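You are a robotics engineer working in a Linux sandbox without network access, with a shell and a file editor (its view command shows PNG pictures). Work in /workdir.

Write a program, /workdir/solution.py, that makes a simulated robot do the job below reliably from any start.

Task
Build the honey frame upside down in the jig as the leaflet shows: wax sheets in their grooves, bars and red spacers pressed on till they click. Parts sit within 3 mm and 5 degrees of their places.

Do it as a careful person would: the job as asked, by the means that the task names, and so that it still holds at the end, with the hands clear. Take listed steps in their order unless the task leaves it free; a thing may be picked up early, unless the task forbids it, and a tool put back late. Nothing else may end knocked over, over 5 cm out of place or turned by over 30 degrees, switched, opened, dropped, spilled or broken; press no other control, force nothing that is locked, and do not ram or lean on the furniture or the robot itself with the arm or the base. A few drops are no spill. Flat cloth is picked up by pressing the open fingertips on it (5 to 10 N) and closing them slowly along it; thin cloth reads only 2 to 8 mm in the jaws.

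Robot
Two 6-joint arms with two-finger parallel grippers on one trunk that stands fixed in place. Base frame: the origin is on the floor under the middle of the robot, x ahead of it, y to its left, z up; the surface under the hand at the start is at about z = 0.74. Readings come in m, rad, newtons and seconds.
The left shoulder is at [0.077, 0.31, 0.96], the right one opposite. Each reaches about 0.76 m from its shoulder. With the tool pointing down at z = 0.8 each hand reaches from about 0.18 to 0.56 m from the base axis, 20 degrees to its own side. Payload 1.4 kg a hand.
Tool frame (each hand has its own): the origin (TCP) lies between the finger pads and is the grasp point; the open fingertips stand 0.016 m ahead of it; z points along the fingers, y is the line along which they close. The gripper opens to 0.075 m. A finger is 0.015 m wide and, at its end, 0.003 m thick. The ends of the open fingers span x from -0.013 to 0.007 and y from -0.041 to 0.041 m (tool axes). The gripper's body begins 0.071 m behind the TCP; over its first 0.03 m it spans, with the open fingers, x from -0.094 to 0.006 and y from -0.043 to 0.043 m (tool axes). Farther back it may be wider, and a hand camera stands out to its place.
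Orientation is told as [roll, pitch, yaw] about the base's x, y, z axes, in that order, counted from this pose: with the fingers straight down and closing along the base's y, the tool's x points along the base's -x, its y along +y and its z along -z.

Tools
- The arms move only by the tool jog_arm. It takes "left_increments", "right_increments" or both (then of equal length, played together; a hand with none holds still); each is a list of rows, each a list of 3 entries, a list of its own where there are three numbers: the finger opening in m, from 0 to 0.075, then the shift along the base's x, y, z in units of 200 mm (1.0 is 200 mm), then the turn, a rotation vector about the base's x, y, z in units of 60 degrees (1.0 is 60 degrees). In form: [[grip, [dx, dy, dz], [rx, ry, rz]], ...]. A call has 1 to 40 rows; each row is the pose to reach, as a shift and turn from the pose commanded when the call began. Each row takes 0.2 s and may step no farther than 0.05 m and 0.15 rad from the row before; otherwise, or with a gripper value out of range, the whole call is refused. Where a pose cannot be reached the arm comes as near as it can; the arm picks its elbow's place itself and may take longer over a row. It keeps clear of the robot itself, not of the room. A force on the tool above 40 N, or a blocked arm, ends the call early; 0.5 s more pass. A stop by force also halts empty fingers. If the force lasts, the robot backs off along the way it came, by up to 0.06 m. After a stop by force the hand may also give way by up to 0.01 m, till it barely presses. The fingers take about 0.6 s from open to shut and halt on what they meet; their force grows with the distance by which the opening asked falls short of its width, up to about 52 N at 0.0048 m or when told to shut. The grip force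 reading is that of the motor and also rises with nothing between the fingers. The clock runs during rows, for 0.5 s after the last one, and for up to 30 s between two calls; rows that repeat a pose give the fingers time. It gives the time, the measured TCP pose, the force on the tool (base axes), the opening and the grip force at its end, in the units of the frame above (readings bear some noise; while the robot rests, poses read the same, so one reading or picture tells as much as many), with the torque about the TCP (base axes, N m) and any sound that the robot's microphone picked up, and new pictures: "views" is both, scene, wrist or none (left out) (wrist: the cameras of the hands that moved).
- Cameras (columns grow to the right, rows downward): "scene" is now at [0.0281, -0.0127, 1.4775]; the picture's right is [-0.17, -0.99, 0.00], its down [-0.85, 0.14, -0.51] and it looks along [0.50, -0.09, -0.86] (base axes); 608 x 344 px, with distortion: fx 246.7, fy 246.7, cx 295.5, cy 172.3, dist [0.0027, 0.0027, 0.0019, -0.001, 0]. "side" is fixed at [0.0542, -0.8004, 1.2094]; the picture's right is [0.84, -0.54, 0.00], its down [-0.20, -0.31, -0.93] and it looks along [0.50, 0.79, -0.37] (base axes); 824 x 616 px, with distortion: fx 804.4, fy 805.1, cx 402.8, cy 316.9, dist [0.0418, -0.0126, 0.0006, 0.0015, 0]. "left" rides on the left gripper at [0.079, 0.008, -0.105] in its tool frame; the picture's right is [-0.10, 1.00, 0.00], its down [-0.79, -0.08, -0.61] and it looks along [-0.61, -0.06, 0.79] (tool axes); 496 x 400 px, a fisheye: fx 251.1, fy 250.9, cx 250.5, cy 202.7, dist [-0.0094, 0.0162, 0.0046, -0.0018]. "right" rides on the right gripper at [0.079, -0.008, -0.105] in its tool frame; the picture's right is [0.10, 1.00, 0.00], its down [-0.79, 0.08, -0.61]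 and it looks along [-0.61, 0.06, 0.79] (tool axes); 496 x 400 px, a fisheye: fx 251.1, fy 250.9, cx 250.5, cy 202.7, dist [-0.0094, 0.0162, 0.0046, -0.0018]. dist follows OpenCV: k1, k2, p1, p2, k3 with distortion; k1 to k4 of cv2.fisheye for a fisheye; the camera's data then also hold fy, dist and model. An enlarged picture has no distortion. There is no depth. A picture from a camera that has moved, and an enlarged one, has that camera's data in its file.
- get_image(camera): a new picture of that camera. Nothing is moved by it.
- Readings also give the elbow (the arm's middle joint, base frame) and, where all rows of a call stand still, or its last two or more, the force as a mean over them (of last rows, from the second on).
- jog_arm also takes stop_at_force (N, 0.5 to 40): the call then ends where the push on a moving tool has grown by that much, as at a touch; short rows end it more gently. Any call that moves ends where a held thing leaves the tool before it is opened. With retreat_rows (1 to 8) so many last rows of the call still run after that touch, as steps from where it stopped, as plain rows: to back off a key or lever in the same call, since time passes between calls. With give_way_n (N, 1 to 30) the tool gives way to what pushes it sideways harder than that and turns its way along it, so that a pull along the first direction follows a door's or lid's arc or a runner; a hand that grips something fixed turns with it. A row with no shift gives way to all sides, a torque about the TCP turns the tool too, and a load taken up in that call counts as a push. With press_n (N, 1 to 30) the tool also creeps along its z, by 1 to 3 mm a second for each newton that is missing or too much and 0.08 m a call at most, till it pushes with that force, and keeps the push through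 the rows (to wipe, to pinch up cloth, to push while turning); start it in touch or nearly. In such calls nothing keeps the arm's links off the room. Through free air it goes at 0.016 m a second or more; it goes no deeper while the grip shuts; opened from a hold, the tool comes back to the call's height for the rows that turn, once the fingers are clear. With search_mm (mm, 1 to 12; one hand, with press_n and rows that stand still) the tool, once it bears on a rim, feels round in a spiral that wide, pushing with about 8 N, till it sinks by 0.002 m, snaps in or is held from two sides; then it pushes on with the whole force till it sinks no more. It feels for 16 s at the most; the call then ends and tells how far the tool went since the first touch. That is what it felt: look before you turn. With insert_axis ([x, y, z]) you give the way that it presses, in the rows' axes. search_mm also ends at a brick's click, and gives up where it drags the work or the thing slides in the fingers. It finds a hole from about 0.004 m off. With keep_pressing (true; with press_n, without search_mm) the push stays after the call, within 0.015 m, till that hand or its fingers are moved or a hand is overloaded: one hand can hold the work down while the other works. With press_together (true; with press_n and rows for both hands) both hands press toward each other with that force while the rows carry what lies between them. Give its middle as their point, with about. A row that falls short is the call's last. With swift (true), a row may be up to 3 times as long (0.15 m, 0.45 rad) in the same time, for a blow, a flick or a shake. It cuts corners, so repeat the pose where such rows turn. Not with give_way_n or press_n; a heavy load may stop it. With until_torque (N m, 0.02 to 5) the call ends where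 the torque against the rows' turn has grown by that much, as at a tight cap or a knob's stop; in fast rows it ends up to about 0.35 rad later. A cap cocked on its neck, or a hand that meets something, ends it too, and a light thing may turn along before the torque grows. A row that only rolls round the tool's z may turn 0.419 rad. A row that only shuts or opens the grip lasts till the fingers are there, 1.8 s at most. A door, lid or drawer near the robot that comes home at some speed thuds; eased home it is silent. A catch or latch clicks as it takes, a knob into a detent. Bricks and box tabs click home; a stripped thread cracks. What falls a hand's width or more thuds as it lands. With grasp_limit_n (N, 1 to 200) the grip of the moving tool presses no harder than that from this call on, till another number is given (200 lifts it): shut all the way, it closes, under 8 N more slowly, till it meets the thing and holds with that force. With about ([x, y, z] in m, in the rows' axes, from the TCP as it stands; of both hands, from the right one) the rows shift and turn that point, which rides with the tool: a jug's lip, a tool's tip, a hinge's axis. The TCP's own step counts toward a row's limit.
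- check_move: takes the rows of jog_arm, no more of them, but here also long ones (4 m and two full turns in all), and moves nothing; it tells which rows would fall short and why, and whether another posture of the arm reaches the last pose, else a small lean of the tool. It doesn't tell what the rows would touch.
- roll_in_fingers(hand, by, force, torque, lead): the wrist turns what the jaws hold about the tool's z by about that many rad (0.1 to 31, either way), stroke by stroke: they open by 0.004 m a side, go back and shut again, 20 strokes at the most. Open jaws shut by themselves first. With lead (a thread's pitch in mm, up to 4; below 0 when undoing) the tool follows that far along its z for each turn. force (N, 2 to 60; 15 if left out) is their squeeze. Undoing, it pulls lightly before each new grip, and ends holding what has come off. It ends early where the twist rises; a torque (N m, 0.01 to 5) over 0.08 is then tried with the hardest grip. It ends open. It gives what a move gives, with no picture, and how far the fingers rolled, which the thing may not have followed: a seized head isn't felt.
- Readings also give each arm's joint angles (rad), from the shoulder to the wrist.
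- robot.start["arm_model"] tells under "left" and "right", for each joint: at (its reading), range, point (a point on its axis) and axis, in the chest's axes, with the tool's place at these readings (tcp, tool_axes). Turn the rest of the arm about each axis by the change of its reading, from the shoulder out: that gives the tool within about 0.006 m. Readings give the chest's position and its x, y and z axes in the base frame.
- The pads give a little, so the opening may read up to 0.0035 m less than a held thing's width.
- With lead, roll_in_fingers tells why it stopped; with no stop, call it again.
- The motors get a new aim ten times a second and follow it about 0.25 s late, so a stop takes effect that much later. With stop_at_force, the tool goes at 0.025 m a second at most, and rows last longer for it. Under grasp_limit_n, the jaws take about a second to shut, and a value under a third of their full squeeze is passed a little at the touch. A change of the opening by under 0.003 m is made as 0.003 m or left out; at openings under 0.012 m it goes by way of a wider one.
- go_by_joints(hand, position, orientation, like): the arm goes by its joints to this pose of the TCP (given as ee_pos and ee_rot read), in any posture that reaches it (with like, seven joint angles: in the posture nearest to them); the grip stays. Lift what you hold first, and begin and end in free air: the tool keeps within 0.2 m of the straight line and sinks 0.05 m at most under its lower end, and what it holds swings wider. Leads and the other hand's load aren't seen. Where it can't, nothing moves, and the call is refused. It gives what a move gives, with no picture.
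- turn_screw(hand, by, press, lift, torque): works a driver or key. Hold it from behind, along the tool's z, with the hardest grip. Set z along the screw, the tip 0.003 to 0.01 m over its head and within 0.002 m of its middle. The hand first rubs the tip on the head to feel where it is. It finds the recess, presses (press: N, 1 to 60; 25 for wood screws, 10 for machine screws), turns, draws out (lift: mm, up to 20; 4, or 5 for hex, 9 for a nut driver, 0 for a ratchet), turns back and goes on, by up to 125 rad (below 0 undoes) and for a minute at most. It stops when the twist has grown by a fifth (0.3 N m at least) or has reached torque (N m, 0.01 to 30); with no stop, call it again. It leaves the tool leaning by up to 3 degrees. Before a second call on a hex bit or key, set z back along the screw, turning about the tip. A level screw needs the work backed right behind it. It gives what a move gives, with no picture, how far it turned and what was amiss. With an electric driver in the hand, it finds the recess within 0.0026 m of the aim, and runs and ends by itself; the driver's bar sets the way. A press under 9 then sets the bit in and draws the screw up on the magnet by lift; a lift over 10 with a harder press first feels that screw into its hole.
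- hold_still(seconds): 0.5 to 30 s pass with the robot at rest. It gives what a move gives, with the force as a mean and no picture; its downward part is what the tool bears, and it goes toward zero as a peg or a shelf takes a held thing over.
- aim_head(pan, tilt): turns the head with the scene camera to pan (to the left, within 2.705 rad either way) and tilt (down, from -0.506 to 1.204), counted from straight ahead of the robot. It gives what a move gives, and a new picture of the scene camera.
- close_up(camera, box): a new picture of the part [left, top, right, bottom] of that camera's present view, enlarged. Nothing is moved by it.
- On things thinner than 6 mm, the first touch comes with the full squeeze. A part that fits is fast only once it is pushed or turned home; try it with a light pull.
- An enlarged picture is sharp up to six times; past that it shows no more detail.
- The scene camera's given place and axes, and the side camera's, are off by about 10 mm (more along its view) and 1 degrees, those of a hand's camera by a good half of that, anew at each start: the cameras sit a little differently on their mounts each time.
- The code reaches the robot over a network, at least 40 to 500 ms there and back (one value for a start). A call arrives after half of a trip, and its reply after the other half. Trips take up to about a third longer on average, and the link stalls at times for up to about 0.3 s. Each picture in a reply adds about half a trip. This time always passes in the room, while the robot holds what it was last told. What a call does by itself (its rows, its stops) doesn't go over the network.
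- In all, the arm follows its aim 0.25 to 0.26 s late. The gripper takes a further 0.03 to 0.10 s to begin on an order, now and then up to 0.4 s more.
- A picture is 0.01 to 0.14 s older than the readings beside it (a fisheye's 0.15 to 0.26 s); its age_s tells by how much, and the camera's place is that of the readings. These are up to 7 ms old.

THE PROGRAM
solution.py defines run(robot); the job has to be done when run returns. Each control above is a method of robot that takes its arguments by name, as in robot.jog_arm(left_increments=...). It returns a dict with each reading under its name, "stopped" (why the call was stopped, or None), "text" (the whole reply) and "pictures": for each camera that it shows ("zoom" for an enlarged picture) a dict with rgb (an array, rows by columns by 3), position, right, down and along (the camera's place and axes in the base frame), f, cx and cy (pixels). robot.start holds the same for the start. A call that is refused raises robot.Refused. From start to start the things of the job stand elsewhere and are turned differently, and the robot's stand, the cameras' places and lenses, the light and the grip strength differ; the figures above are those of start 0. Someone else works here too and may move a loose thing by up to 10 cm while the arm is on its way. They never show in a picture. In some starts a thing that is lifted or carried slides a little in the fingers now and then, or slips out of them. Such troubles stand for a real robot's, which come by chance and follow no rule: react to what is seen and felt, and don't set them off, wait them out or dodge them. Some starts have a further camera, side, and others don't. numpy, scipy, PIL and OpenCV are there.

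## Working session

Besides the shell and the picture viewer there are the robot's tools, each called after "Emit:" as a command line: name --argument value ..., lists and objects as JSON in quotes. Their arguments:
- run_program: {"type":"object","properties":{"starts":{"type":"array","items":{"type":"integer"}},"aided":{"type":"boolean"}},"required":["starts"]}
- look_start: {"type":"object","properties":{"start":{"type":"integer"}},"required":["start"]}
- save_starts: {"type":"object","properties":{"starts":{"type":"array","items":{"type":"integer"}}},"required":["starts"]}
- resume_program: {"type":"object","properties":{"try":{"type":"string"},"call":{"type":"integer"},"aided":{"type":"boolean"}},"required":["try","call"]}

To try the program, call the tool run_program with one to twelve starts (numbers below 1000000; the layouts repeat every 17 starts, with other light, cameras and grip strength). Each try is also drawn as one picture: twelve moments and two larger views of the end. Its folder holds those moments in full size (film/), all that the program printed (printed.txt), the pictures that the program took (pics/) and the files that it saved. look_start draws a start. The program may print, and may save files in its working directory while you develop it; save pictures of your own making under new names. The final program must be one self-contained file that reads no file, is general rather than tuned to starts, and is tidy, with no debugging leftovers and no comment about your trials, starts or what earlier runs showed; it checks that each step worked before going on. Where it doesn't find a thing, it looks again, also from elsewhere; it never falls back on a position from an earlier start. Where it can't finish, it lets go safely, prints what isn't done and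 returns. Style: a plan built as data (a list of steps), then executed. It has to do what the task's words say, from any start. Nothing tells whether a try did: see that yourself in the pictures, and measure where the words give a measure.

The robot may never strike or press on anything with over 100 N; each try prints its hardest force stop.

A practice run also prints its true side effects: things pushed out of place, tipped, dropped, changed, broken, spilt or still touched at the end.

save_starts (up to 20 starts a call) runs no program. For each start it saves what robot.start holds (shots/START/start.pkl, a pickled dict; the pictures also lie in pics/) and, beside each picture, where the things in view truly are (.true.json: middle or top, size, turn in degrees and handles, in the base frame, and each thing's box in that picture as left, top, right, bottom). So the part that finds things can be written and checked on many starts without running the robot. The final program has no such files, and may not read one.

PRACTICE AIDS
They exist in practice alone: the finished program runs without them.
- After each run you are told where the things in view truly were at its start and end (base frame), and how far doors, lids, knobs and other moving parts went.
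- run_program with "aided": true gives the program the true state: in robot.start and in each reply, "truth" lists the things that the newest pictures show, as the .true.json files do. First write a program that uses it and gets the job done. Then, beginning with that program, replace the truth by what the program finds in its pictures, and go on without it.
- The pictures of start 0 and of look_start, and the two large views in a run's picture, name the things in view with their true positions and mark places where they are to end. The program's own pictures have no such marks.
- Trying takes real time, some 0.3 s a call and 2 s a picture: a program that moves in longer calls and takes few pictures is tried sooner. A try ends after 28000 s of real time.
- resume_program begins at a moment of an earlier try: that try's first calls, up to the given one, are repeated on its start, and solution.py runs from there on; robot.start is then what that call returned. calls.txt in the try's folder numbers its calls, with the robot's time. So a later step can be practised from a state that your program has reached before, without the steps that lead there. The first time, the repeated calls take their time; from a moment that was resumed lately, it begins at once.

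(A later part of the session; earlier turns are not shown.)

```bash
cd /workdir; cat src/j_work.py
```

```text
# ---------------------------------------------------------------- handling parts

class Hands(Cell):
    """Takes parts up, sets them down and presses them home."""

    def expect(self, part, cameras, basis):
        """Looks at a part, which counts as lost if it is not there, and tells how well it was found."""
        rating = self.watch(part, cameras, basis)
        if not rating:
            part.lost = not (self.holder(part) or part.seated)
            part.mirages += [part.T] * part.lost
            raise Trouble(f"the {part.name} is not seen where it should be")
        return rating

    def expect_held(self, arm, cameras, wide=1.0, settling=np.zeros(3)):
        if not arm.holding():
            raise Trouble(f"the {arm.held.name} has left the fingers")
        self.expect(arm.held, cameras, np.c_[turned(arm.T, doubt((2, 0.8, 2), (1, 2, 1)) * wide), np.r_[0, 0, 0, settling]])

    def way_out(self, arm, part, T):
        """The best straight shift that takes the open hand from pose T clear of the part."""
        itself, room, best = Room([part]), self.room(arm, without=[part]), (-np.inf, None)
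        for way in (Z, unit(Z - T[:3, 2]), -T[:3, 2], unit(Z - 0.4 * T[:3, 2]), unit(Z + 0.3 * T[:3, 2])):
            far = 0.025
            while far < 0.15 and itself.clearance(hand_balls(shifted(T, way * far), 0.0)) < 0.014:
                far += 0.005
            path = np.array([shifted(T, way * d) for d in np.linspace(0.005, far, 6)])
            qs = arm.joints(path)
            free = np.array([min(arm.clearance(room, q, arm.opening, enough=0.015, grace=8 * MM),
                                 itself.clearance(hand_balls(U, arm.opening), floor=-np.inf) + 5 * MM) for q, U in zip(qs, path)])
            merit = free.min() + free.mean() - 0.1 * far + 0.3 * min(arm.slack(path).min() - 0.05, 0)
            best = max(best, (merit, way * far), key=lambda option: option[0])
        return best[1]

    def approach(self, part, hold):
        """Takes the hand to just before a hold by sight; gives the tool's pose in that hold."""
        arm = hold.arm
        part.tried.append((arm, part.T @ hold.tool))
        self.make_way(arm)
        arm.opening = gape(hold.width)
        back = self.way_out(arm, part, part.T @ hold.tool)
        planned = shifted(part.T @ hold.tool, back)
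        self.go_near(arm, planned)
        for mm in (3, 1, 1, 1):
            if self.expect(part, [arm, self.head], self.doubt_about(part, mm)) < 0.45 and part.kind is RED and not part.seated:
                self.find(part, arm, arm.enlarged((90, 40, 410, 330)), [part.T])
            hover = shifted(part.T @ hold.tool, back)
            if np.linalg.norm(gap(planned, hover) / doubt(25, 20)) > 1:
                raise Trouble(f"the {part.name} has been moved")
            miss = arm.miss(hover, 0.6)
            if miss > 0.012:
                arm.slide(hover, 0.04, tremor=0.5, linger=3)
            elif miss > 3 * MM:
                arm.steady(hover, 3 * MM, 2)
            if miss < 8 * MM:
                break
        return part.T @ hold.tool

    def grasp(self, part, hold):
        arm, T = hold.arm, self.approach(part, hold)
        grounded = part.kind is not RED and hand_balls(T, hold.width)[:, 2].min() < TABLE_Z + 4 * MM
        near = shifted(T, Z * 4 * MM * grounded)
        arm.slide(near, 0.03)
        arm.steady(near, 1.5 * MM, 4, 0.2 if grounded else 0.6)
        if arm.miss(near) > 4 * MM:
            raise Trouble(f"the hand does not get to the {part.name}")
        if grounded:    # the fingertips rest on the table as they shut, to get as much of a low bar as they can
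            for arm.opening in (hold.width + 0.014, hold.width + 0.008):
                arm.slide(T, force=-4.5 * Z, tremor=1.0, linger=7)
        arm.set_opening(0.0, grasp_limit_n=40)
        if not max(hold.width - 0.004, 0.6 * MM) < arm.width < hold.width + 0.006:
            raise Trouble(f"the {part.name} is not between the fingers")
        arm.held, arm.clasp = part, arm.width
        arm.grip = arm.first_grip = inverse(arm.T) @ part.T

    def let_go(self, arm):
        """Opens the hand and draws it away from what is nearest."""
        part = arm.held or min(self.parts, key=lambda near: Room([near]).distances(arm.T[None, :3, 3]).min())
        arm.held = None
        arm.set_opening(min(max(arm.width + 0.014, arm.opening), WIDE_OPEN))
        arm.withdraw(self.way_out(arm, part, arm.T))

    def bring(self, arm, T, speed=0.008, point=(0, 0, 0), **options):
        """Slides the held part to pose T."""
        arm.slide(T @ inverse(arm.grip), speed, point=apply(T, point), **options)

    def lift(self, arm, entry):
        """Lifts the held part free, upon which it tends to lie flat against the pads; sets it back if it hangs by an edge."""
        part = arm.held
        part.source = Berth(part.T, entry)
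        arm.withdraw(Z * (entry + 0.012))
        normal = arm.grip[:3, np.abs(arm.grip[1, :3]).argmax()]
        settling = np.cross(normal * np.sign(normal[1]), Y)
        arm.grip = arm.first_grip = screw(np.r_[0, 0, 0, 0.75 * settling], Z * PAD) @ arm.grip
        arm.arrange()
        self.expect_held(arm, [arm, self.head], 1.5, 0.3 * arm.T[:3, :3] @ settling)
        if arm.purchase() < 2.5 * MM and len(part.tried) < 3:
            self.sink(arm, part.source.T, entry)
            self.let_go(arm)
            raise Trouble(f"the {part.name} has slid in the fingers")

    def end_pose(self, arm, berth):
        end = letting_go(arm, self.room(arm, alone=True), arm.held, inverse(arm.grip), arm.width, berth)[1]
        if end is None:
            raise Trouble(f"the {arm.held.name} cannot be brought there as it is held")
        return end

    def hand_over(self, giver, meeting, seat):
        """Passes the held part to the other hand, which takes it as the seat needs."""
        part, T = giver.held, self.end_pose(giver, meeting) @ inverse(giver.grip)
        self.go_near(giver, T)
        giver.slide(T, 0.04)
        self.expect_held(giver, [giver, self.head])
        hold = hold_to_carry(self, [self.other(giver)], part, Berth(part.T, 0.0, aloft=True), seat)
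        if hold is None:
            raise Trouble(f"the other hand cannot take the {part.name} over")
        self.grasp(part, hold)
        self.let_go(giver)
        self.expect_held(hold.arm, [*self.arms, self.head])

    def line_up(self, arm, target, cameras, tolerance):
        """Brings the held part to the target pose by sight."""
        for wide in (1.0, 0.5, 0.3, 0.3, 0.3):
            self.expect_held(arm, cameras, wide)
            T = target @ inverse(arm.grip)
            miss = arm.miss(T)
            if miss < tolerance:
                break
            if arm.miss(T, 1) > 0.022:
                arm.slide(shifted(T, Z * 0.01), 0.03, tremor=0.5, linger=3)
            else:
                arm.steady(T, tolerance)
            if miss < 2 * tolerance and wide < 1:
                break

    def sink(self, arm, end, entry):
        """Feels the held part down towards the pose end, pushing a little where it sticks; gives the height left."""
        height, newtons = arm.held.T[2, 3] - end[2, 3], 0.0
        while height > 1.0 * MM and newtons < 3 and not arm.held.snapped:
            step = min(0.02 if 0.022 < height < entry - 0.026 else 0.007, height)
            goal = shifted(end, Z * (height - step))
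            self.bring(arm, goal, 0.008 + step / 3, tremor=0.7, force=-newtons * Z, linger=4)
            height, before = arm.held.T[2, 3] - end[2, 3], height
            if before - height < 0.3 * step:
                astray = arm.held.kind is WAX and arm.miss(goal @ inverse(arm.grip), 0) > 3.5 * MM
                newtons += 1.2 if height > 2.5 * MM and not astray else 3
        return height

    def put(self, arm, berth):
        """Brings the held part into a berth and keeps hold of it; gives the cameras that look on."""
        part, end = arm.held, self.end_pose(arm, berth)
        entry = berth.entry - (end - berth.T)[2, 3]
        hover = leaning = shifted(end, Z * (entry + 0.005))
        notched, tight = part.kind is SIDE and berth.final, berth.final or part.kind in (SIDE, WAX)
        if notched:
            wall = self.bench.T[:3, 1] * (1 if apply(inverse(self.bench.T), end[:3, 3])[1] < -0.05 else -1)
            leaning = screw(np.r_[0, 0, 0, np.cross(Z, wall) * 4 * DEG], hover[:3, 3] + wall * 4.5 * MM) @ hover
            hover = shifted(leaning, -wall * 3 * MM)
        self.go_near(arm, shifted(hover, Z * 0.012) @ inverse(arm.grip))
        stroke = [arm.joints(between(hover, end, share) @ inverse(arm.grip)) for share in (0, 0.5, 1)]
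        points = apply(shifted(end, Z * entry), part.feet)
        if part.long:    # the other hand looks at the half on its own side
            points = np.vstack([points[(points - points.mean(0))[:, 1] * arm.side < 0], points.mean(0)])
        cameras, other = [arm, self.head], self.other(arm)
        for attempt, aside in enumerate(np.outer((0, 0, 0, 1.5, -1.5), end[:3, 0] * MM)):
            if tight and attempt % 2 == 0 and self.bring_eye(other, points, 0.13, arm.T[:3, 1], attempt > 0, stroke):
                cameras = [other, arm, self.head]
            self.line_up(arm, shifted(hover, aside), cameras, (part.kind.play if tight else 4) * MM)
            if notched:
                self.bring(arm, shifted(hover, aside - Z * 0.007), tremor=0.5)
                self.bring(arm, shifted(leaning, aside - Z * 0.009), tremor=0.7, force=0.7 * wall - Z, linger=6)
            if self.sink(arm, shifted(end, aside), entry) < (4 if tight else 12) * MM or part.snapped:
                return cameras
            self.bring(arm, shifted(hover, Z * 0.004), 0.02, tremor=0.5)
        raise Trouble(f"the {part.name} does not go in")

    def press(self, arm, part, clicks):
        """Pushes down on the part, harder and harder, till that many joints have clicked in all."""
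        self.make_way(arm)
        T, point, before = arm.T, apply(arm.T, Z * PAD), self.clicks()
        most = min(arm.might(arm.q, point), part.kind.newtons + 8)
        with contextlib.suppress(Blocked):
            for newtons, tremor in [(newtons, 0.4) for newtons in (7, *np.arange(13, most - 1.5, 4), most)] + [(most, 1.0)]:
                if self.clicks() < clicks:
                    arm.slide(T, 0.008, tremor, -Z * newtons, point, linger=3)
        part.snapped |= self.clicks() > before
        arm.slide(shifted(T, -Z * 4 * MM), 0.008, point=point, linger=4, anyhow=True)    # a hand that rose again would undo it

    def press_again(self, part, seat, clicks):
        """Goes for a part at its seat anew, in one way after another, till that many joints have clicked in all."""
        for point, poke in [(point, True) for point in part.kind.pokes] + [(point, False) for point in part.kind.presses]:
            hold = self.clicks() < clicks and hold_to_press(self, part, vec(*point) * MM, poke)
            if hold and poke:
                arm, T = hold.arm, self.approach(part, hold)
                arm.slide(shifted(T, Z * 5 * MM), 0.03)
                arm.steady(shifted(T, Z * 5 * MM), 1.5 * MM)
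                arm.slide(T, tremor=0.7, force=-2 * Z, linger=4)
                self.press(arm, part, clicks)
                arm.withdraw(self.way_out(arm, part, arm.T))
            elif hold:
                self.grasp(part, hold)
                self.expect_held(hold.arm, [hold.arm, self.head], 0.5)
                self.sink(hold.arm, part.nearest_twin(seat.T), seat.entry)
                self.press(hold.arm, part, clicks)
                self.let_go(hold.arm)

    def clicks(self):
        return sum(arm.clicks for arm in self.arms)
```

```bash
cd /workdir; cat src/k_plan.py
```

```text
# ---------------------------------------------------------------- the job

@dataclass(frozen=True)
class Step:
    title: str
    kind: Kind
    seat: tuple    # of the middle of the part's underside, in mm from that of the jig


PLAN = [
    Step("lay the top bar in the jig, groove up", TOP, (0, 0, 20)),
    Step("press on the right side bar", SIDE, (0, -173.5, 20)),
    Step("press on the middle side bar", SIDE, (0, 0, 20)),
    Step("press on the left side bar", SIDE, (0, 173.5, 20)),
    Step("slide the left wax sheet into its grooves", WAX, (0, 86.9, 32)),
    Step("slide the right wax sheet into its grooves", WAX, (0, -86.9, 32)),
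    Step("press on the bottom bar", BOTTOM, (0, 0, 150)),
    Step("press on the left spacer", RED, (0, 190.3, 20.4)),
    Step("press on the right spacer", RED, (0, -190.3, 20.4)),
]
SETBACKS = 24    # how often things may go wrong before the robot gives up


class Builder(Hands):
    """Carries out the steps of a plan, checks each, and takes stock when something goes wrong."""

    def __init__(self, robot):
        super().__init__(robot)
        self.done, self.silent = {}, []    # the part of each step done; the steps that ended without their click

    def seat(self, step):
        return Berth(self.bench.T @ place(*step.seat), step.kind.entry * MM, final=True)

    def clicks_due(self, *more):
        return sum(bool(step.kind.presses) for step in [*self.done, *more])

    def choose(self, kind, seat):
        """The part to use: one in the hand or at the seat already, else the handiest; a lost one is looked for."""
        part = min((part for part in self.parts if part.kind is kind and not part.seated),
                   key=lambda part: (not self.holder(part), part.off(seat.T)[0] > 0.03, part.lost,
                                     np.linalg.norm(part.middle() - seat.T[:3, 3] + X * 0.2)))
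        if part.lost:
            self.seek(part, seat)
        return part

    def seek(self, part, seat):
        """Looks all over for a lost part, at first only for a clear sight of it."""
        likely = ([part.T] + [shifted(seat.T, Z * rise) for rise in np.arange(0, seat.entry, 0.02)]
                  + [self.bench.T @ T for kind, T in RACKED if kind is part.kind])
        for least in (0.55, 0.35):
            if any(self.find(part, camera, view, likely, least) for camera, view in self.outlooks(part.middle())):
                return
            part.mirages.clear()
        raise Trouble(f"a {part.name} is nowhere to be seen")

    def deliver(self, part, seat):
        """Takes the part to its seat, by way of the table or the other hand if need be; gives the cameras that look on."""
        for _ in range(4):
            source = None if self.holder(part) else where_it_lies(self, part)
            berth, hold = next_leg(self, part, source, seat)
            if source:
                self.grasp(part, hold)
                self.lift(hold.arm, source.entry)
            if berth.aloft:
                self.hand_over(hold.arm, berth, seat)
                berth = seat
            cameras = self.put(self.holder(part), berth)
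            if berth is seat:
                return cameras
            self.let_go(hold.arm)
            part.T = part.nearest_twin(berth.T)
            self.expect(part, cameras, self.doubt_about(part, 3))
        raise Trouble(f"the {part.name} cannot be brought to its place")

    def press_home(self, arm, seat, clicks):
        """Presses the held part; if it gives no click and is seen to be astray, it is lifted again."""
        self.press(arm, arm.held, clicks)
        if not arm.held.snapped:
            self.expect_held(arm, [arm, self.head])
            if not arm.held.near(seat.T, 9):
                arm.withdraw(Z * seat.entry)
                raise Trouble(f"the {arm.held.name} has not gone into its place")

    def carry_out(self, step):
        """Puts a part in its place and presses it home; its click tells that it sits, else it is checked by sight."""
        seat, cameras, clicks = self.seat(step), [self.head], self.clicks_due(step)
        part, pressed = self.choose(step.kind, seat), bool(step.kind.presses)
        if not part.snapped and (pressed or self.holder(part) or not part.near(seat.T, 3)):
            cameras = self.deliver(part, seat)
            if pressed:
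                self.press_home(self.holder(part), seat, clicks)
        if self.holder(part):
            self.let_go(self.holder(part))
        part.T = part.nearest_twin(seat.T)
        if not pressed or self.clicks() < clicks:
            self.expect(part, cameras, doubt(1.5, 1))
            if not part.near(seat.T, 6 if pressed else 3):
                part.snapped = False
                raise Trouble(f"the {part.name} does not sit in its place")
            self.press_again(part, seat, clicks)
        if pressed and not part.snapped and self.silent.count(step) < 2:
            self.silent.append(step)
            raise Trouble(f"the {part.name} has not clicked")
        if step.kind is not WAX:
            part.T = part.nearest_twin(seat.T)
        part.seated, self.done[step] = True, part
        print("done:", step.title)
        self.mend(part.middle())

    def mend(self, spot):
        """Presses home what has not clicked or was heard to come apart, beginning near the spot."""
        for step, part in sorted(self.done.items(), key=lambda made: (made[1].snapped, np.linalg.norm(made[1].middle() - spot))):
            if step.kind.presses and self.clicks() < self.clicks_due():
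                self.press_again(part, self.seat(step), self.clicks_due())
                part.T = part.nearest_twin(self.seat(step).T)

    def clear_hands(self):
        """Notes what has left the fingers, and gets the empty hands out of the way."""
        for arm in self.arms:
            arm.set_opening(arm.opening)
            if arm.held and not arm.holding():
                part, arm.held = arm.held, None
                part.lost = not part.seated
                part.T = shifted(part.T, Z * (TABLE_Z - apply(part.T, part.rim)[:, 2].min()) * part.lost)
            if arm.held and (arm.held.seated or arm.held.snapped):
                self.let_go(arm)
            if not arm.held and arm.clearance(self.room(arm, alone=True), arm.q) < 0.008 and not self.parked(arm):
                self.let_go(arm)
        for arm in self.arms * 2:
            self.park(arm)

    def fallen(self):
        """Whether the joined side bars are gone from their places, as the head and then the free hands see it."""
        bars = {part: part.T for part in self.done.values() if part.kind is SIDE and part.snapped}
        for camera in [self.head] + [arm for arm in self.arms if bars and not arm.held]:
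            if camera is self.head or self.bring_eye(camera, [bar.middle() for bar in bars], 0.2):
                for bar, T in bars.items():
                    rating, bar.T = self.watch(bar, [camera], doubt(1, 0.5)), T
                    if rating:
                        return False
        return bool(bars)

    def inspect(self):
        """Takes back the steps whose parts are seen to have left their places; what is joined cannot have."""
        for step, part in list(self.done.items()):
            if part.snapped and self.clicks() >= self.clicks_due() or part.kind is TOP and self.clicks():
                continue
            T = part.T
            if not self.watch(part, [self.head], doubt(1.5, 1)):
                self.find(part, self.head, self.table_view(), [T])
            if part.near(self.seat(step).T, 7):
                part.T = T
            else:
                part.seated = part.snapped = False
                del self.done[step]
                print("undone:", step.title)

    def stand_down(self):
        """Leaves what is still held where it is safe, and takes the hands away."""
        for arm in self.arms:
            with contextlib.suppress(Trouble):
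                if arm.held and arm.holding():
                    self.put(arm, refuge(self, arm.held)[0])
            with contextlib.suppress(Trouble):
                if arm.held:
                    self.sink(arm, shifted(arm.held.T, Z * (TABLE_Z - apply(arm.held.T, arm.held.rim)[:, 2].min())), 0)
                    self.let_go(arm)
        with contextlib.suppress(Trouble):
            self.clear_hands()

    def execute(self, plan):
        for _ in range(SETBACKS):
            try:
                if self.table is None:
                    self.survey()
                self.clear_hands()
                if self.fallen():
                    print("the frame has fallen out of the jig")
                    self.done.clear()
                    break
                if not any(arm.held for arm in self.arms):
                    self.inspect()
                if len(self.done) == len(plan):
                    self.mend(self.bench.T[:3, 3])
                    break
                for step in plan:
                    if step not in self.done:
                        self.carry_out(step)
            except (Trouble, self.robot.Refused) as trouble:
                print("setback:", trouble)
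        self.stand_down()
        for step in plan:
            if step not in self.done:
                print("NOT DONE:", step.title)
        if self.clicks() < self.clicks_due():
            print(f"NOT DONE: {self.clicks_due() - self.clicks()} of the pressed parts did not click home")


def run(robot):
    Builder(robot).execute(PLAN)
```

```bash
cd /workdir; cat src/h_cell.py
```

```text
# ---------------------------------------------------------------- the workplace as the robot knows it

TRUNK = Body("trunk", [box((-200, 160), (-420, 420), (0, 190), "unknown"), box((-50, 50), (-60, 60), (0, 900), "unknown")],
             pose(Z * TABLE_Z), compact=False)
WALL = [box((-400, 600), (625, 700), (0, 900), "unknown")]
UNSEEN = Body("unseen", [box((220, 900), (-700, 700), (0, 160), "unknown")], pose(Z * TABLE_Z))
ROOMY = 0.028    # the room that a hand needs around it where it sets out or arrives by a long move


def aimed(spot, azimuths, tilts, rolls, distance):
    """Tool poses that point at spot from that distance, leaning from straight down (all angles in degrees)."""
    turns = Rotation.from_euler("ZYZ", [(a, -t, r - a) for a in azimuths for t in tilts for r in rolls], degrees=True)
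    poses = np.tile(pose(spot), (len(turns), 1, 1))
    poses[:, :3, :3] = turns.as_matrix() @ DOWN
    return poses @ pose(-Z * distance)


def propped(room, part, T, half, eye):
    """Poses that look like T from the eye but lie on top of what is in the way, level or with one end down.

    half leads from the part's middle to one of its ends.
    """
    middle, poses = apply(T, part.centre), []
    ends = np.array([middle - half, middle + half])
    for shares in ((1, 1), (1, 0), (0, 1))[:1 if part.kind is RED else 3]:
        for rise in np.arange(0, 0.07, 0.002):
            a, b = ends + (eye - ends) / (eye - ends)[:, 2:] * rise * np.c_[list(shares)]
            U = screw(np.r_[(a + b) / 2 - middle, np.cross(unit(half), unit(b - a))], middle) @ T
            if room.clearance(part.balls(U), floor=-np.inf) > -1.5 * MM:
                poses.append(U)
                break
        if poses and poses[0][2, 3] < T[2, 3] + MM:
            break
    return poses


@dataclass
class Guess:
    odds: float
    strays: dict
    freedoms: dict
    ratings: dict
    found: list
    poses: dict


class Cell:
    """Knows where things are, looks at them, and moves the arms between them."""

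    def __init__(self, robot):
        self.robot = robot
        self.head = Head(robot)
        self.arms = [Arm(robot, "left", 1), Arm(robot, "right", -1)]
        self.bench, self.table, self.backdrop, self.parts = None, None, [UNSEEN], []

    def other(self, arm):
        return self.arms[arm is self.arms[0]]

    def bodies(self):
        hands = [body for arm in self.arms for body in (*arm.fingers.values(), arm.palm, *arm.links)]
        return [self.bench] * (self.bench is not None) + [part for part in self.parts if not part.lost] + hands

    def room(self, arm, without=(), alone=False):
        """All that the arm has to keep clear of; if alone, the other arm is taken to give way unless it holds a part."""
        other, parts = self.other(arm), [part for part in self.parts if part is not arm.held and part not in without]
        return Room([TRUNK] + [self.bench] * (self.bench is not None) + self.backdrop + parts,
                    None if alone and not other.held else other.bulk(other.q) + (0, 0, 0, 0.008 if other.held else 0.02))

    def holder(self, part):
        return next((arm for arm in self.arms if arm.held is part), None)

    # ------------------------------------------------------------ moving

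    def passable(self, arm, room, a, b, ends, margin):
        """Whether the way from posture a to b keeps clear; near the route's ends it may be as tight as they are."""
        length, done = np.abs(b - a) @ vec(0.55, 0.55, 0.45, 0.3, 0.25, 0.22) + 1e-9, 0.0
        while done < length:
            q = a + (b - a) * done / length
            p = arm.tool(q)[:3, 3]
            need = min([margin] + [least - 3 * MM + 6 * margin * np.linalg.norm(p - end) for end, least in ends])
            free = arm.clearance(room, q, laden=True, enough=0.1)
            if free < need:
                return False
            done += max(1.3 * (free - need), 0.5 * need, 0.008)
        return True

    def route(self, arm, goal, margin):
        """Postures by way of which the arm gets to the goal clear of everything."""
        room = self.room(arm)
        nodes = [arm.q, goal]
        ends = [(arm.tool(q)[:3, 3], arm.clearance(room, q, laden=True)) for q in nodes]
        for q in nodes[:2]:
            T = arm.tool(q)
            nodes += [arm.joints(shifted(T, way * far)) for far in (0.04, 0.08, 0.14, 0.2)
                      for way in (Z, -T[:3, 2], unit(Z - X), *unit(Z + DICE.normal(size=(2, 3))))]
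        for shares in DICE.dirichlet((1, 1, 0.4), 60):
            nodes.append(shares @ [arm.q, goal, self.rest(arm)] + DICE.normal(size=6) * 0.25 - DICE.random() * vec(0, 0.7, 0.3, 0, 0, 0))
        nodes = np.array(nodes[:2] + [q for q in nodes[2:] if min(slack(q), arm.slack(arm.tool(q))) > 0.03
                                      and arm.clearance(room, q, laden=True) > min(margin, *(e[1] for e in ends))])
        costs, proven = cdist(nodes, nodes, w=(3, 3, 2, 1, 1, 0.5)) + 0.15, set()
        for _ in range(250):
            before = dijkstra(costs, indices=1, return_predecessors=True)[1]
            way = [0]
            while before[way[-1]] >= 0:
                way.append(before[way[-1]])
            if way[-1] != 1:
                break
            for i, j in zip(way, way[1:]):
                if (i, j) not in proven and not self.passable(arm, room, nodes[i], nodes[j], ends, margin):
                    costs[i, j] = costs[j, i] = 0
                    break
                proven.add((i, j))
            else:
                return nodes[way[1:]]
        return None

    def stand_off(self, arm, T):
        """The straight shift that takes the hand, and what it holds, from pose T to where there is most room."""
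        room = self.room(arm)
        first = arm.clearance(room, arm.joints(T), laden=True, enough=ROOMY)
        ways = [Z, unit(Z - T[:3, 2]), -T[:3, 2], *unit(Z + both_ways(0.7 * X, 0.7 * Y))]
        best = first, np.zeros(3)
        for way in ways[:1] if arm.held and first < 4 * MM else ways:
            for far in np.arange(0.01, 0.17, 0.01):
                if ROOMY - 0.1 * far < best[0] or arm.slack(shifted(T, way * far)) < 0.02:
                    break
                free = arm.clearance(room, arm.joints(shifted(T, way * far)), laden=True, enough=ROOMY)
                if first > 0 and free < 0.75 * first - MM:
                    break
                best = max(best, (free - 0.1 * far, way * far), key=lambda option: option[0])
        return best[1]

    def assume(self, arm, *postures):
        """Takes the arm to the first of the postures to which there is a roomy way; tells whether it got there."""
        shift = self.stand_off(arm, arm.T)
        if shift.any():
            arm.withdraw(shift)
        for margin, goal in itertools.product((0.035, 0.025, 0.025, 0.015), postures):
            way = self.route(arm, goal, margin)
            if way is not None:
                arm.travel(way)
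                return True
        return False

    def go_near(self, arm, T):
        """Takes the tool to pose T or, where that is close to things, to a straight way off from it."""
        self.make_way(arm)
        if arm.slack(T) < 0 or not self.assume(arm, arm.joints(shifted(T, self.stand_off(arm, T)))):
            raise Trouble(f"there is no clear way for the {arm.name} arm")

    @staticmethod
    def rest(arm):
        return joints_for(arm.side, pose((0.27, 0.37 * arm.side, 1.01), turn(Z * 0.32 * arm.side) @ turn(Y * -0.25) @ DOWN))

    def parked(self, arm):
        return np.abs(arm.q - self.rest(arm)).max() < 0.1

    def park(self, arm):
        if not arm.held and not self.parked(arm):
            self.assume(arm, self.rest(arm))

    def make_way(self, arm):
        self.park(self.other(arm))

    # ------------------------------------------------------------ looking

    def look(self, shots, doubts):
        """Fits the cameras and the doubted parts to the shots (camera, view); gives how well each part was found.

        Whatever fits badly may be farther off than was thought, but only if all the pictures together bear that out.
        """
        shots = [(camera, view) for camera, view in shots if view]
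        for camera, view in shots:
            view.T = camera.eye()
        before = {thing: thing.T for thing in self.bodies() + [view for _, view in shots]}
        best = self.guess(shots, doubts, before, {})
        for thing, mm in itertools.product([*self.arms, *doubts], (3, 8)):
            if best.ratings.get(thing, 1) < 0.55:
                best = max(best, self.guess(shots, doubts, before, {**best.strays, thing: mm}), key=lambda guess: guess.odds)
        for arm in self.arms:
            if best.ratings.get(arm.held, 1) < 0.45:
                anew = self.guess(shots, doubts, {**before, arm.held: arm.T @ arm.first_grip}, {**best.strays, arm.held: 3})
                best = max(best, anew, key=lambda guess: guess.odds)
        found = {part: best.ratings[part] for part in doubts if part in best.found}
        for thing, T in (best.poses if len(found) == len(doubts) else before).items():
            thing.T = T
        if len(found) < len(doubts):
            return self.look(shots, {part: doubts[part] for part in found}) if found else {}
        for camera in (self.head, *self.arms):
            if camera in best.freedoms:
                camera.learn(best.freedoms[camera])
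        return found

    def guess(self, shots, doubts, before, strays):
        """One fit of all the cameras and doubted parts, in which some of them may have strayed by some mm."""
        for thing, T in before.items():
            thing.T = T
        views, bodies, freedoms, ratings, adrift = [view for _, view in shots], self.bodies(), {}, {}, []
        known = [self.bench] + [part for part in self.parts if not (part in doubts or part.lost or self.holder(part))]
        for camera in dict.fromkeys([camera for camera, _ in shots] + [arm for arm in self.arms if arm.held]):
            own = [view for taker, view in shots if taker is camera]
            freedoms[camera] = freedom = camera.freedom(own, strays.get(camera, 0.3))
            if sum(len(group.uv) for group in edge_groups(own, known, bodies, 7.0)) > 25:
                ratings[camera] = matched(fit(own, known, bodies, [freedom]))
            if own and ratings.get(camera, 0) < 0.35:
                freedom.undo()
                adrift.append(freedom)
        for part, basis in doubts.items():
            pivot = apply(self.holder(part).T, Z * PAD) if self.holder(part) else part.middle()
            freedoms[part] = Freedom([part], pivot, basis, self.doubt_about(part, strays.get(part, 0)) * (part in strays))
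            fit(views, [part], bodies, [freedoms[part]] + adrift)
        marks = [body for body in known if body is self.bench or body.seated]
        groups = fit(views, marks + list(doubts), bodies, list(freedoms.values()), wide=False)
        ratings.update({part: agreement(groups, part) for part in doubts})
        odds = evidence(groups) - sum(f.used @ f.used for f in freedoms.values()) / 2 - sum(2 + mm / 2 for mm in strays.values())
        found = [part for part in doubts if matched([g for g in groups if g.body is part]) > (0.2 if self.holder(part) else 0.3)]
        return Guess(odds, strays, freedoms, ratings, found, {thing: thing.T for thing in before})

    def doubt_about(self, part, mm):
        """How a part may be off, give or take some mm: it stays flat against the pads, the table or its rack."""
        if self.holder(part):
            return turned(self.holder(part).T, doubt((mm, 0.1 * mm, mm), (0.15 * mm, mm, 0.15 * mm)))
        if part.seated:
            return doubt(0.4 * mm, 0.4 * mm)
        flat = apply(part.T, part.rim)[:, 2].min() < TABLE_Z + 0.015 and np.abs(part.T[2, :3]).max() > np.cos(3 * DEG)
        return part.loose(mm) if flat else doubt(mm, min(0.08 / part.radius, 2) * mm)

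    def watch(self, part, cameras, basis):
        """Looks at a part, at a long one also at each end, and fits its pose; tells how well it was found, 0 if not at all."""
        shots = []
        for camera, spot in itertools.product(cameras, apply(part.T, part.spots)):
            if not any(taker is camera and view and view.shows(spot) for taker, view in shots):
                shots.append((camera, camera.close_up(spot, 0.1 if part.long else max(0.085, 1.3 * part.radius))))
        return self.look(shots, {part: basis}).get(part, 0)

    def sees(self, eye, points, ignoring=()):
        """The share of the points that nothing hides from eye."""
        offsets = np.atleast_2d(points) - eye
        far = cast(eye, unit(offsets), [body for body in self.bodies() if body not in ignoring])[0]
        return np.mean(far > np.linalg.norm(offsets, axis=1) - 6 * MM)

    def vantages(self, arm, points, distance, facing, afresh, stroke):
        """A few postures in which the arm's camera sees the points well; it looks along facing if it can.

        They leave room for the other arm's stroke, a list of its postures.
        """
        poses = np.vstack([aimed(np.mean(points, 0), range(-120, 121, 20), (25, 45, 60, 75), range(-120, 121, 30), far)
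                           for far in (distance, distance + 0.06)])
        qs = arm.joints(poses)
        sights, moves = unit(np.mean(points, 0) - (poses @ arm.lens)[:, :3, 3]), np.linalg.norm(qs - arm.q, axis=1)
        costs = 0.05 * moves + np.arange(len(qs)) // (len(qs) // 2) * 0.15 + 0.5 * afresh * (moves < 0.5)
        costs += DICE.random(len(qs)) * 0.1 + (0 if facing is None else 1 - np.abs(sights @ facing))
        room, own, options = self.room(arm), [*arm.carried(), *arm.links], []
        room.balls = np.vstack([room.balls] + [self.other(arm).bulk(q) + (0, 0, 0, 0.008) for q in stroke])
        for k in sorted(np.flatnonzero(arm.slack(poses) > 0.08), key=lambda k: costs[k])[:500]:
            if sum(cost < costs[k] for cost, _ in options) >= 4:
                break
            if arm.clearance(room, qs[k]) > 0.03:
                options.append((costs[k] + 1.5 * (1 - self.sees((poses[k] @ arm.lens)[:3, 3], points, own)), k))
        return [qs[k] for _, k in sorted(options)[:4]]

    def bring_eye(self, arm, points, distance, facing=None, afresh=False, stroke=()):
        """Takes a hand to where its camera sees the points well, if afresh to a new place; tells whether it got there."""
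        return self.assume(arm, *self.vantages(arm, points, distance, facing, afresh, stroke))

    # ------------------------------------------------------------ getting to know the place

    def find_lens(self, arm):
        """Works out how the hand's camera sits from how it sees the fingers."""
        shots = []
        for opening in (WIDE_OPEN, 0.02):
            arm.set_opening(opening)
            hand = [Body(body.name, body.pieces, body.T) for body in arm.carried()]
            shots.append((arm.enlarged((110, 120, 390, 400)), hand))
        freedom = Freedom([view for view, _ in shots], arm.eye()[:3, 3], turned(arm.T, doubt((6, 4, 7), 0.5)))
        for reach, widths in ((70, (4, 3)), (10, (2.5, 1.5)), (7, (1.2, 0.9, 0.8))):
            groups = [group for view, hand in shots for group in edge_groups([view], hand[:2], hand)]
            for group in groups:
                group.measure(reach)
            if reach > 10:
                search(groups, [freedom], reach)
            settle(groups, [freedom], widths)
        arm.lens = inverse(arm.T) @ freedom.motion @ arm.eye()

    def table_view(self):
        """The head's picture of the whole work area."""
        self.head.whole.T = self.head.eye()
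        uv = self.head.whole.project([(x, y, TABLE_Z) for x, y in ((0.26, -0.5), (0.26, 0.5), (0.85, -0.5), (0.85, 0.5))])[0]
        return self.head.enlarged(np.clip(np.r_[uv.min(0) - 8, uv.max(0) + 8], 0, np.tile(self.head.whole.size, 2)))

    def find_bench(self, view):
        """Finds the jig, if the view shows it; the racks stand beside it with their parts."""
        for x, y, yaw in Overhead(view, TABLE_Z + 0.015, self.bodies()).patches("jig", 0.07, 0.464, np.arange(-45, 45, 3) * DEG, 3):
            bench = Body("bench", BENCH, pose((x, y, TABLE_Z), turn(Z * yaw)), compact=False)
            parts = [Part(kind, bench.T @ T) for kind, T in RACKED]
            view.T = self.head.eye()
            stand = Freedom([bench, *parts], bench.T[:3, 3], doubt((8, 8, 0), (0, 0, 2)))
            camera = self.head.freedom([view])
            groups = fit([view], [bench, *parts], [bench, *parts] + self.bodies(), [stand, camera])
            if agreement(groups, bench) > 0.25:
                self.head.learn(camera)
                self.bench, self.parts = bench, parts
                return True
        return False

    def sightings(self, part, view):
        """Lists of poses in which the part would explain a patch of its colour in the view."""
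        turns = Rotation.from_euler("xyz", part.kind.lying, degrees=True).as_matrix()
        sizes = np.abs(turns) @ (part.bounds[1] - part.bounds[0])
        (width, length, height), eye = sizes[0], view.T[:3, 3]
        overhead = Overhead(view, TABLE_Z + height / 2, [body for body in self.bodies() if body is not self.bench])
        room = Room([self.bench] + [other for other in self.parts if not other.lost])
        yaws = np.arange(-90, 90, 2 if part.long else 6) * DEG
        for x, y, yaw in overhead.patches(part.pieces[0].material, width + 0.2 * height, length, yaws, 4):
            spot, poses = vec(x, y, TABLE_Z + height / 2), []
            for R, size in zip(turn(Z * yaw) @ turns, sizes):
                middle = spot + (eye - spot) * (size[2] - height) / 2 / (eye - spot)[2]
                poses += propped(room, part, pose(middle - R @ part.centre, R), turn(Z * yaw) @ Y * size[1] / 2, eye)
            if x < 0.8 and poses:
                yield poses

    def find(self, part, camera, view, likely=(), least=0.5):
        """Looks for a part at the likely poses and at whatever is new in the camera's view; tells whether it is found."""
        lost, part.lost, options = part.lost, True, []
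        bodies = self.bodies()
        barred = part.mirages + [other.T for other in self.parts if other.kind is part.kind and not other.lost]
        for poses in itertools.chain([[T] for T in likely], self.sightings(part, view)):
            near = camera.close_up(apply(poses[0], part.centre), 0.6 * part.radius + 0.03)
            for trial in [Part(part.kind, T) for T in poses if near]:
                groups = fit([near], [trial], bodies + [trial], [Freedom([trial], trial.middle(), self.doubt_about(trial, 5))])
                if agreement(groups, trial) > least and not any(trial.near(T, 12) for T in barred):
                    upright = 4 * (trial.T[2, 2] > 0.9)
                    options.append((evidence(groups) + upright, agreement(groups, trial), trial.T))
            if any(rating > 0.65 for _, rating, _ in options):
                break
        if options:
            part.T = max(options, key=lambda option: option[0])[2]
        part.lost = lost and not options
        return bool(options)

    def outlooks(self, spot):
        """Views of the table, each with its camera: the head's, then the hands' from all round, beginning near the spot."""
        yield self.head, self.table_view()
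        targets = [apply(self.bench.T, (x, y, 0)) for x in (-0.1, 0.14) for y in both_ways(0.12, 0.35)]
        for target in sorted(targets, key=lambda target: np.linalg.norm(target - spot)):
            arm = self.arms[int(target[1] < 0)]
            self.make_way(arm)
            if self.bring_eye(arm, [target], 0.2):
                view = arm.enlarged((40, 10, 460, 350))
                self.look([(arm, view)], {})
                yield arm, view

    def survey(self):
        """Finds the jig and the parts, and learns how the cameras and the arms are off."""
        for arm in self.arms:
            arm.aim_here()
        for arm in self.arms:
            self.go_near(arm, pose((0.29, 0.39 * arm.side, 0.98), turn(Z * 0.3 * arm.side) @ turn(Y * 0.15) @ DOWN))
            self.find_lens(arm)
            self.park(arm)
        for pan, tilt in ((0, 0.92), (0.2, 0.8), (-0.2, 1.0)):
            self.head.aim(pan, tilt)
            view = self.table_view()
            if self.find_bench(view):
                break
        else:
            raise Trouble("the jig is not to be seen")
        for kind in (TOP, BOTTOM, RED, RED):
            part = Part(kind, shifted(self.bench.T, -Z))
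            part.lost = True
            self.parts.append(part)
            self.find(part, self.head, view)
        self.table = Overhead(view, TABLE_Z, self.bodies())
        self.backdrop = self.table.backdrop() + [Body("wall", WALL, self.bench.T)]
        bars = [part for part in self.parts if part.long and not part.lost]
        for arm in self.arms:
            for y, facing in ((0.05, None), (0.2, unit(vec(1, arm.side, -1)))):
                spot = apply(self.bench.T, (0.04, y * arm.side, 0.02))
                if self.bring_eye(arm, [spot], 0.2, facing):
                    self.look([(arm, arm.close_up(spot, 0.2))], {bar: bar.loose(2) for bar in bars})
            self.park(arm)
```

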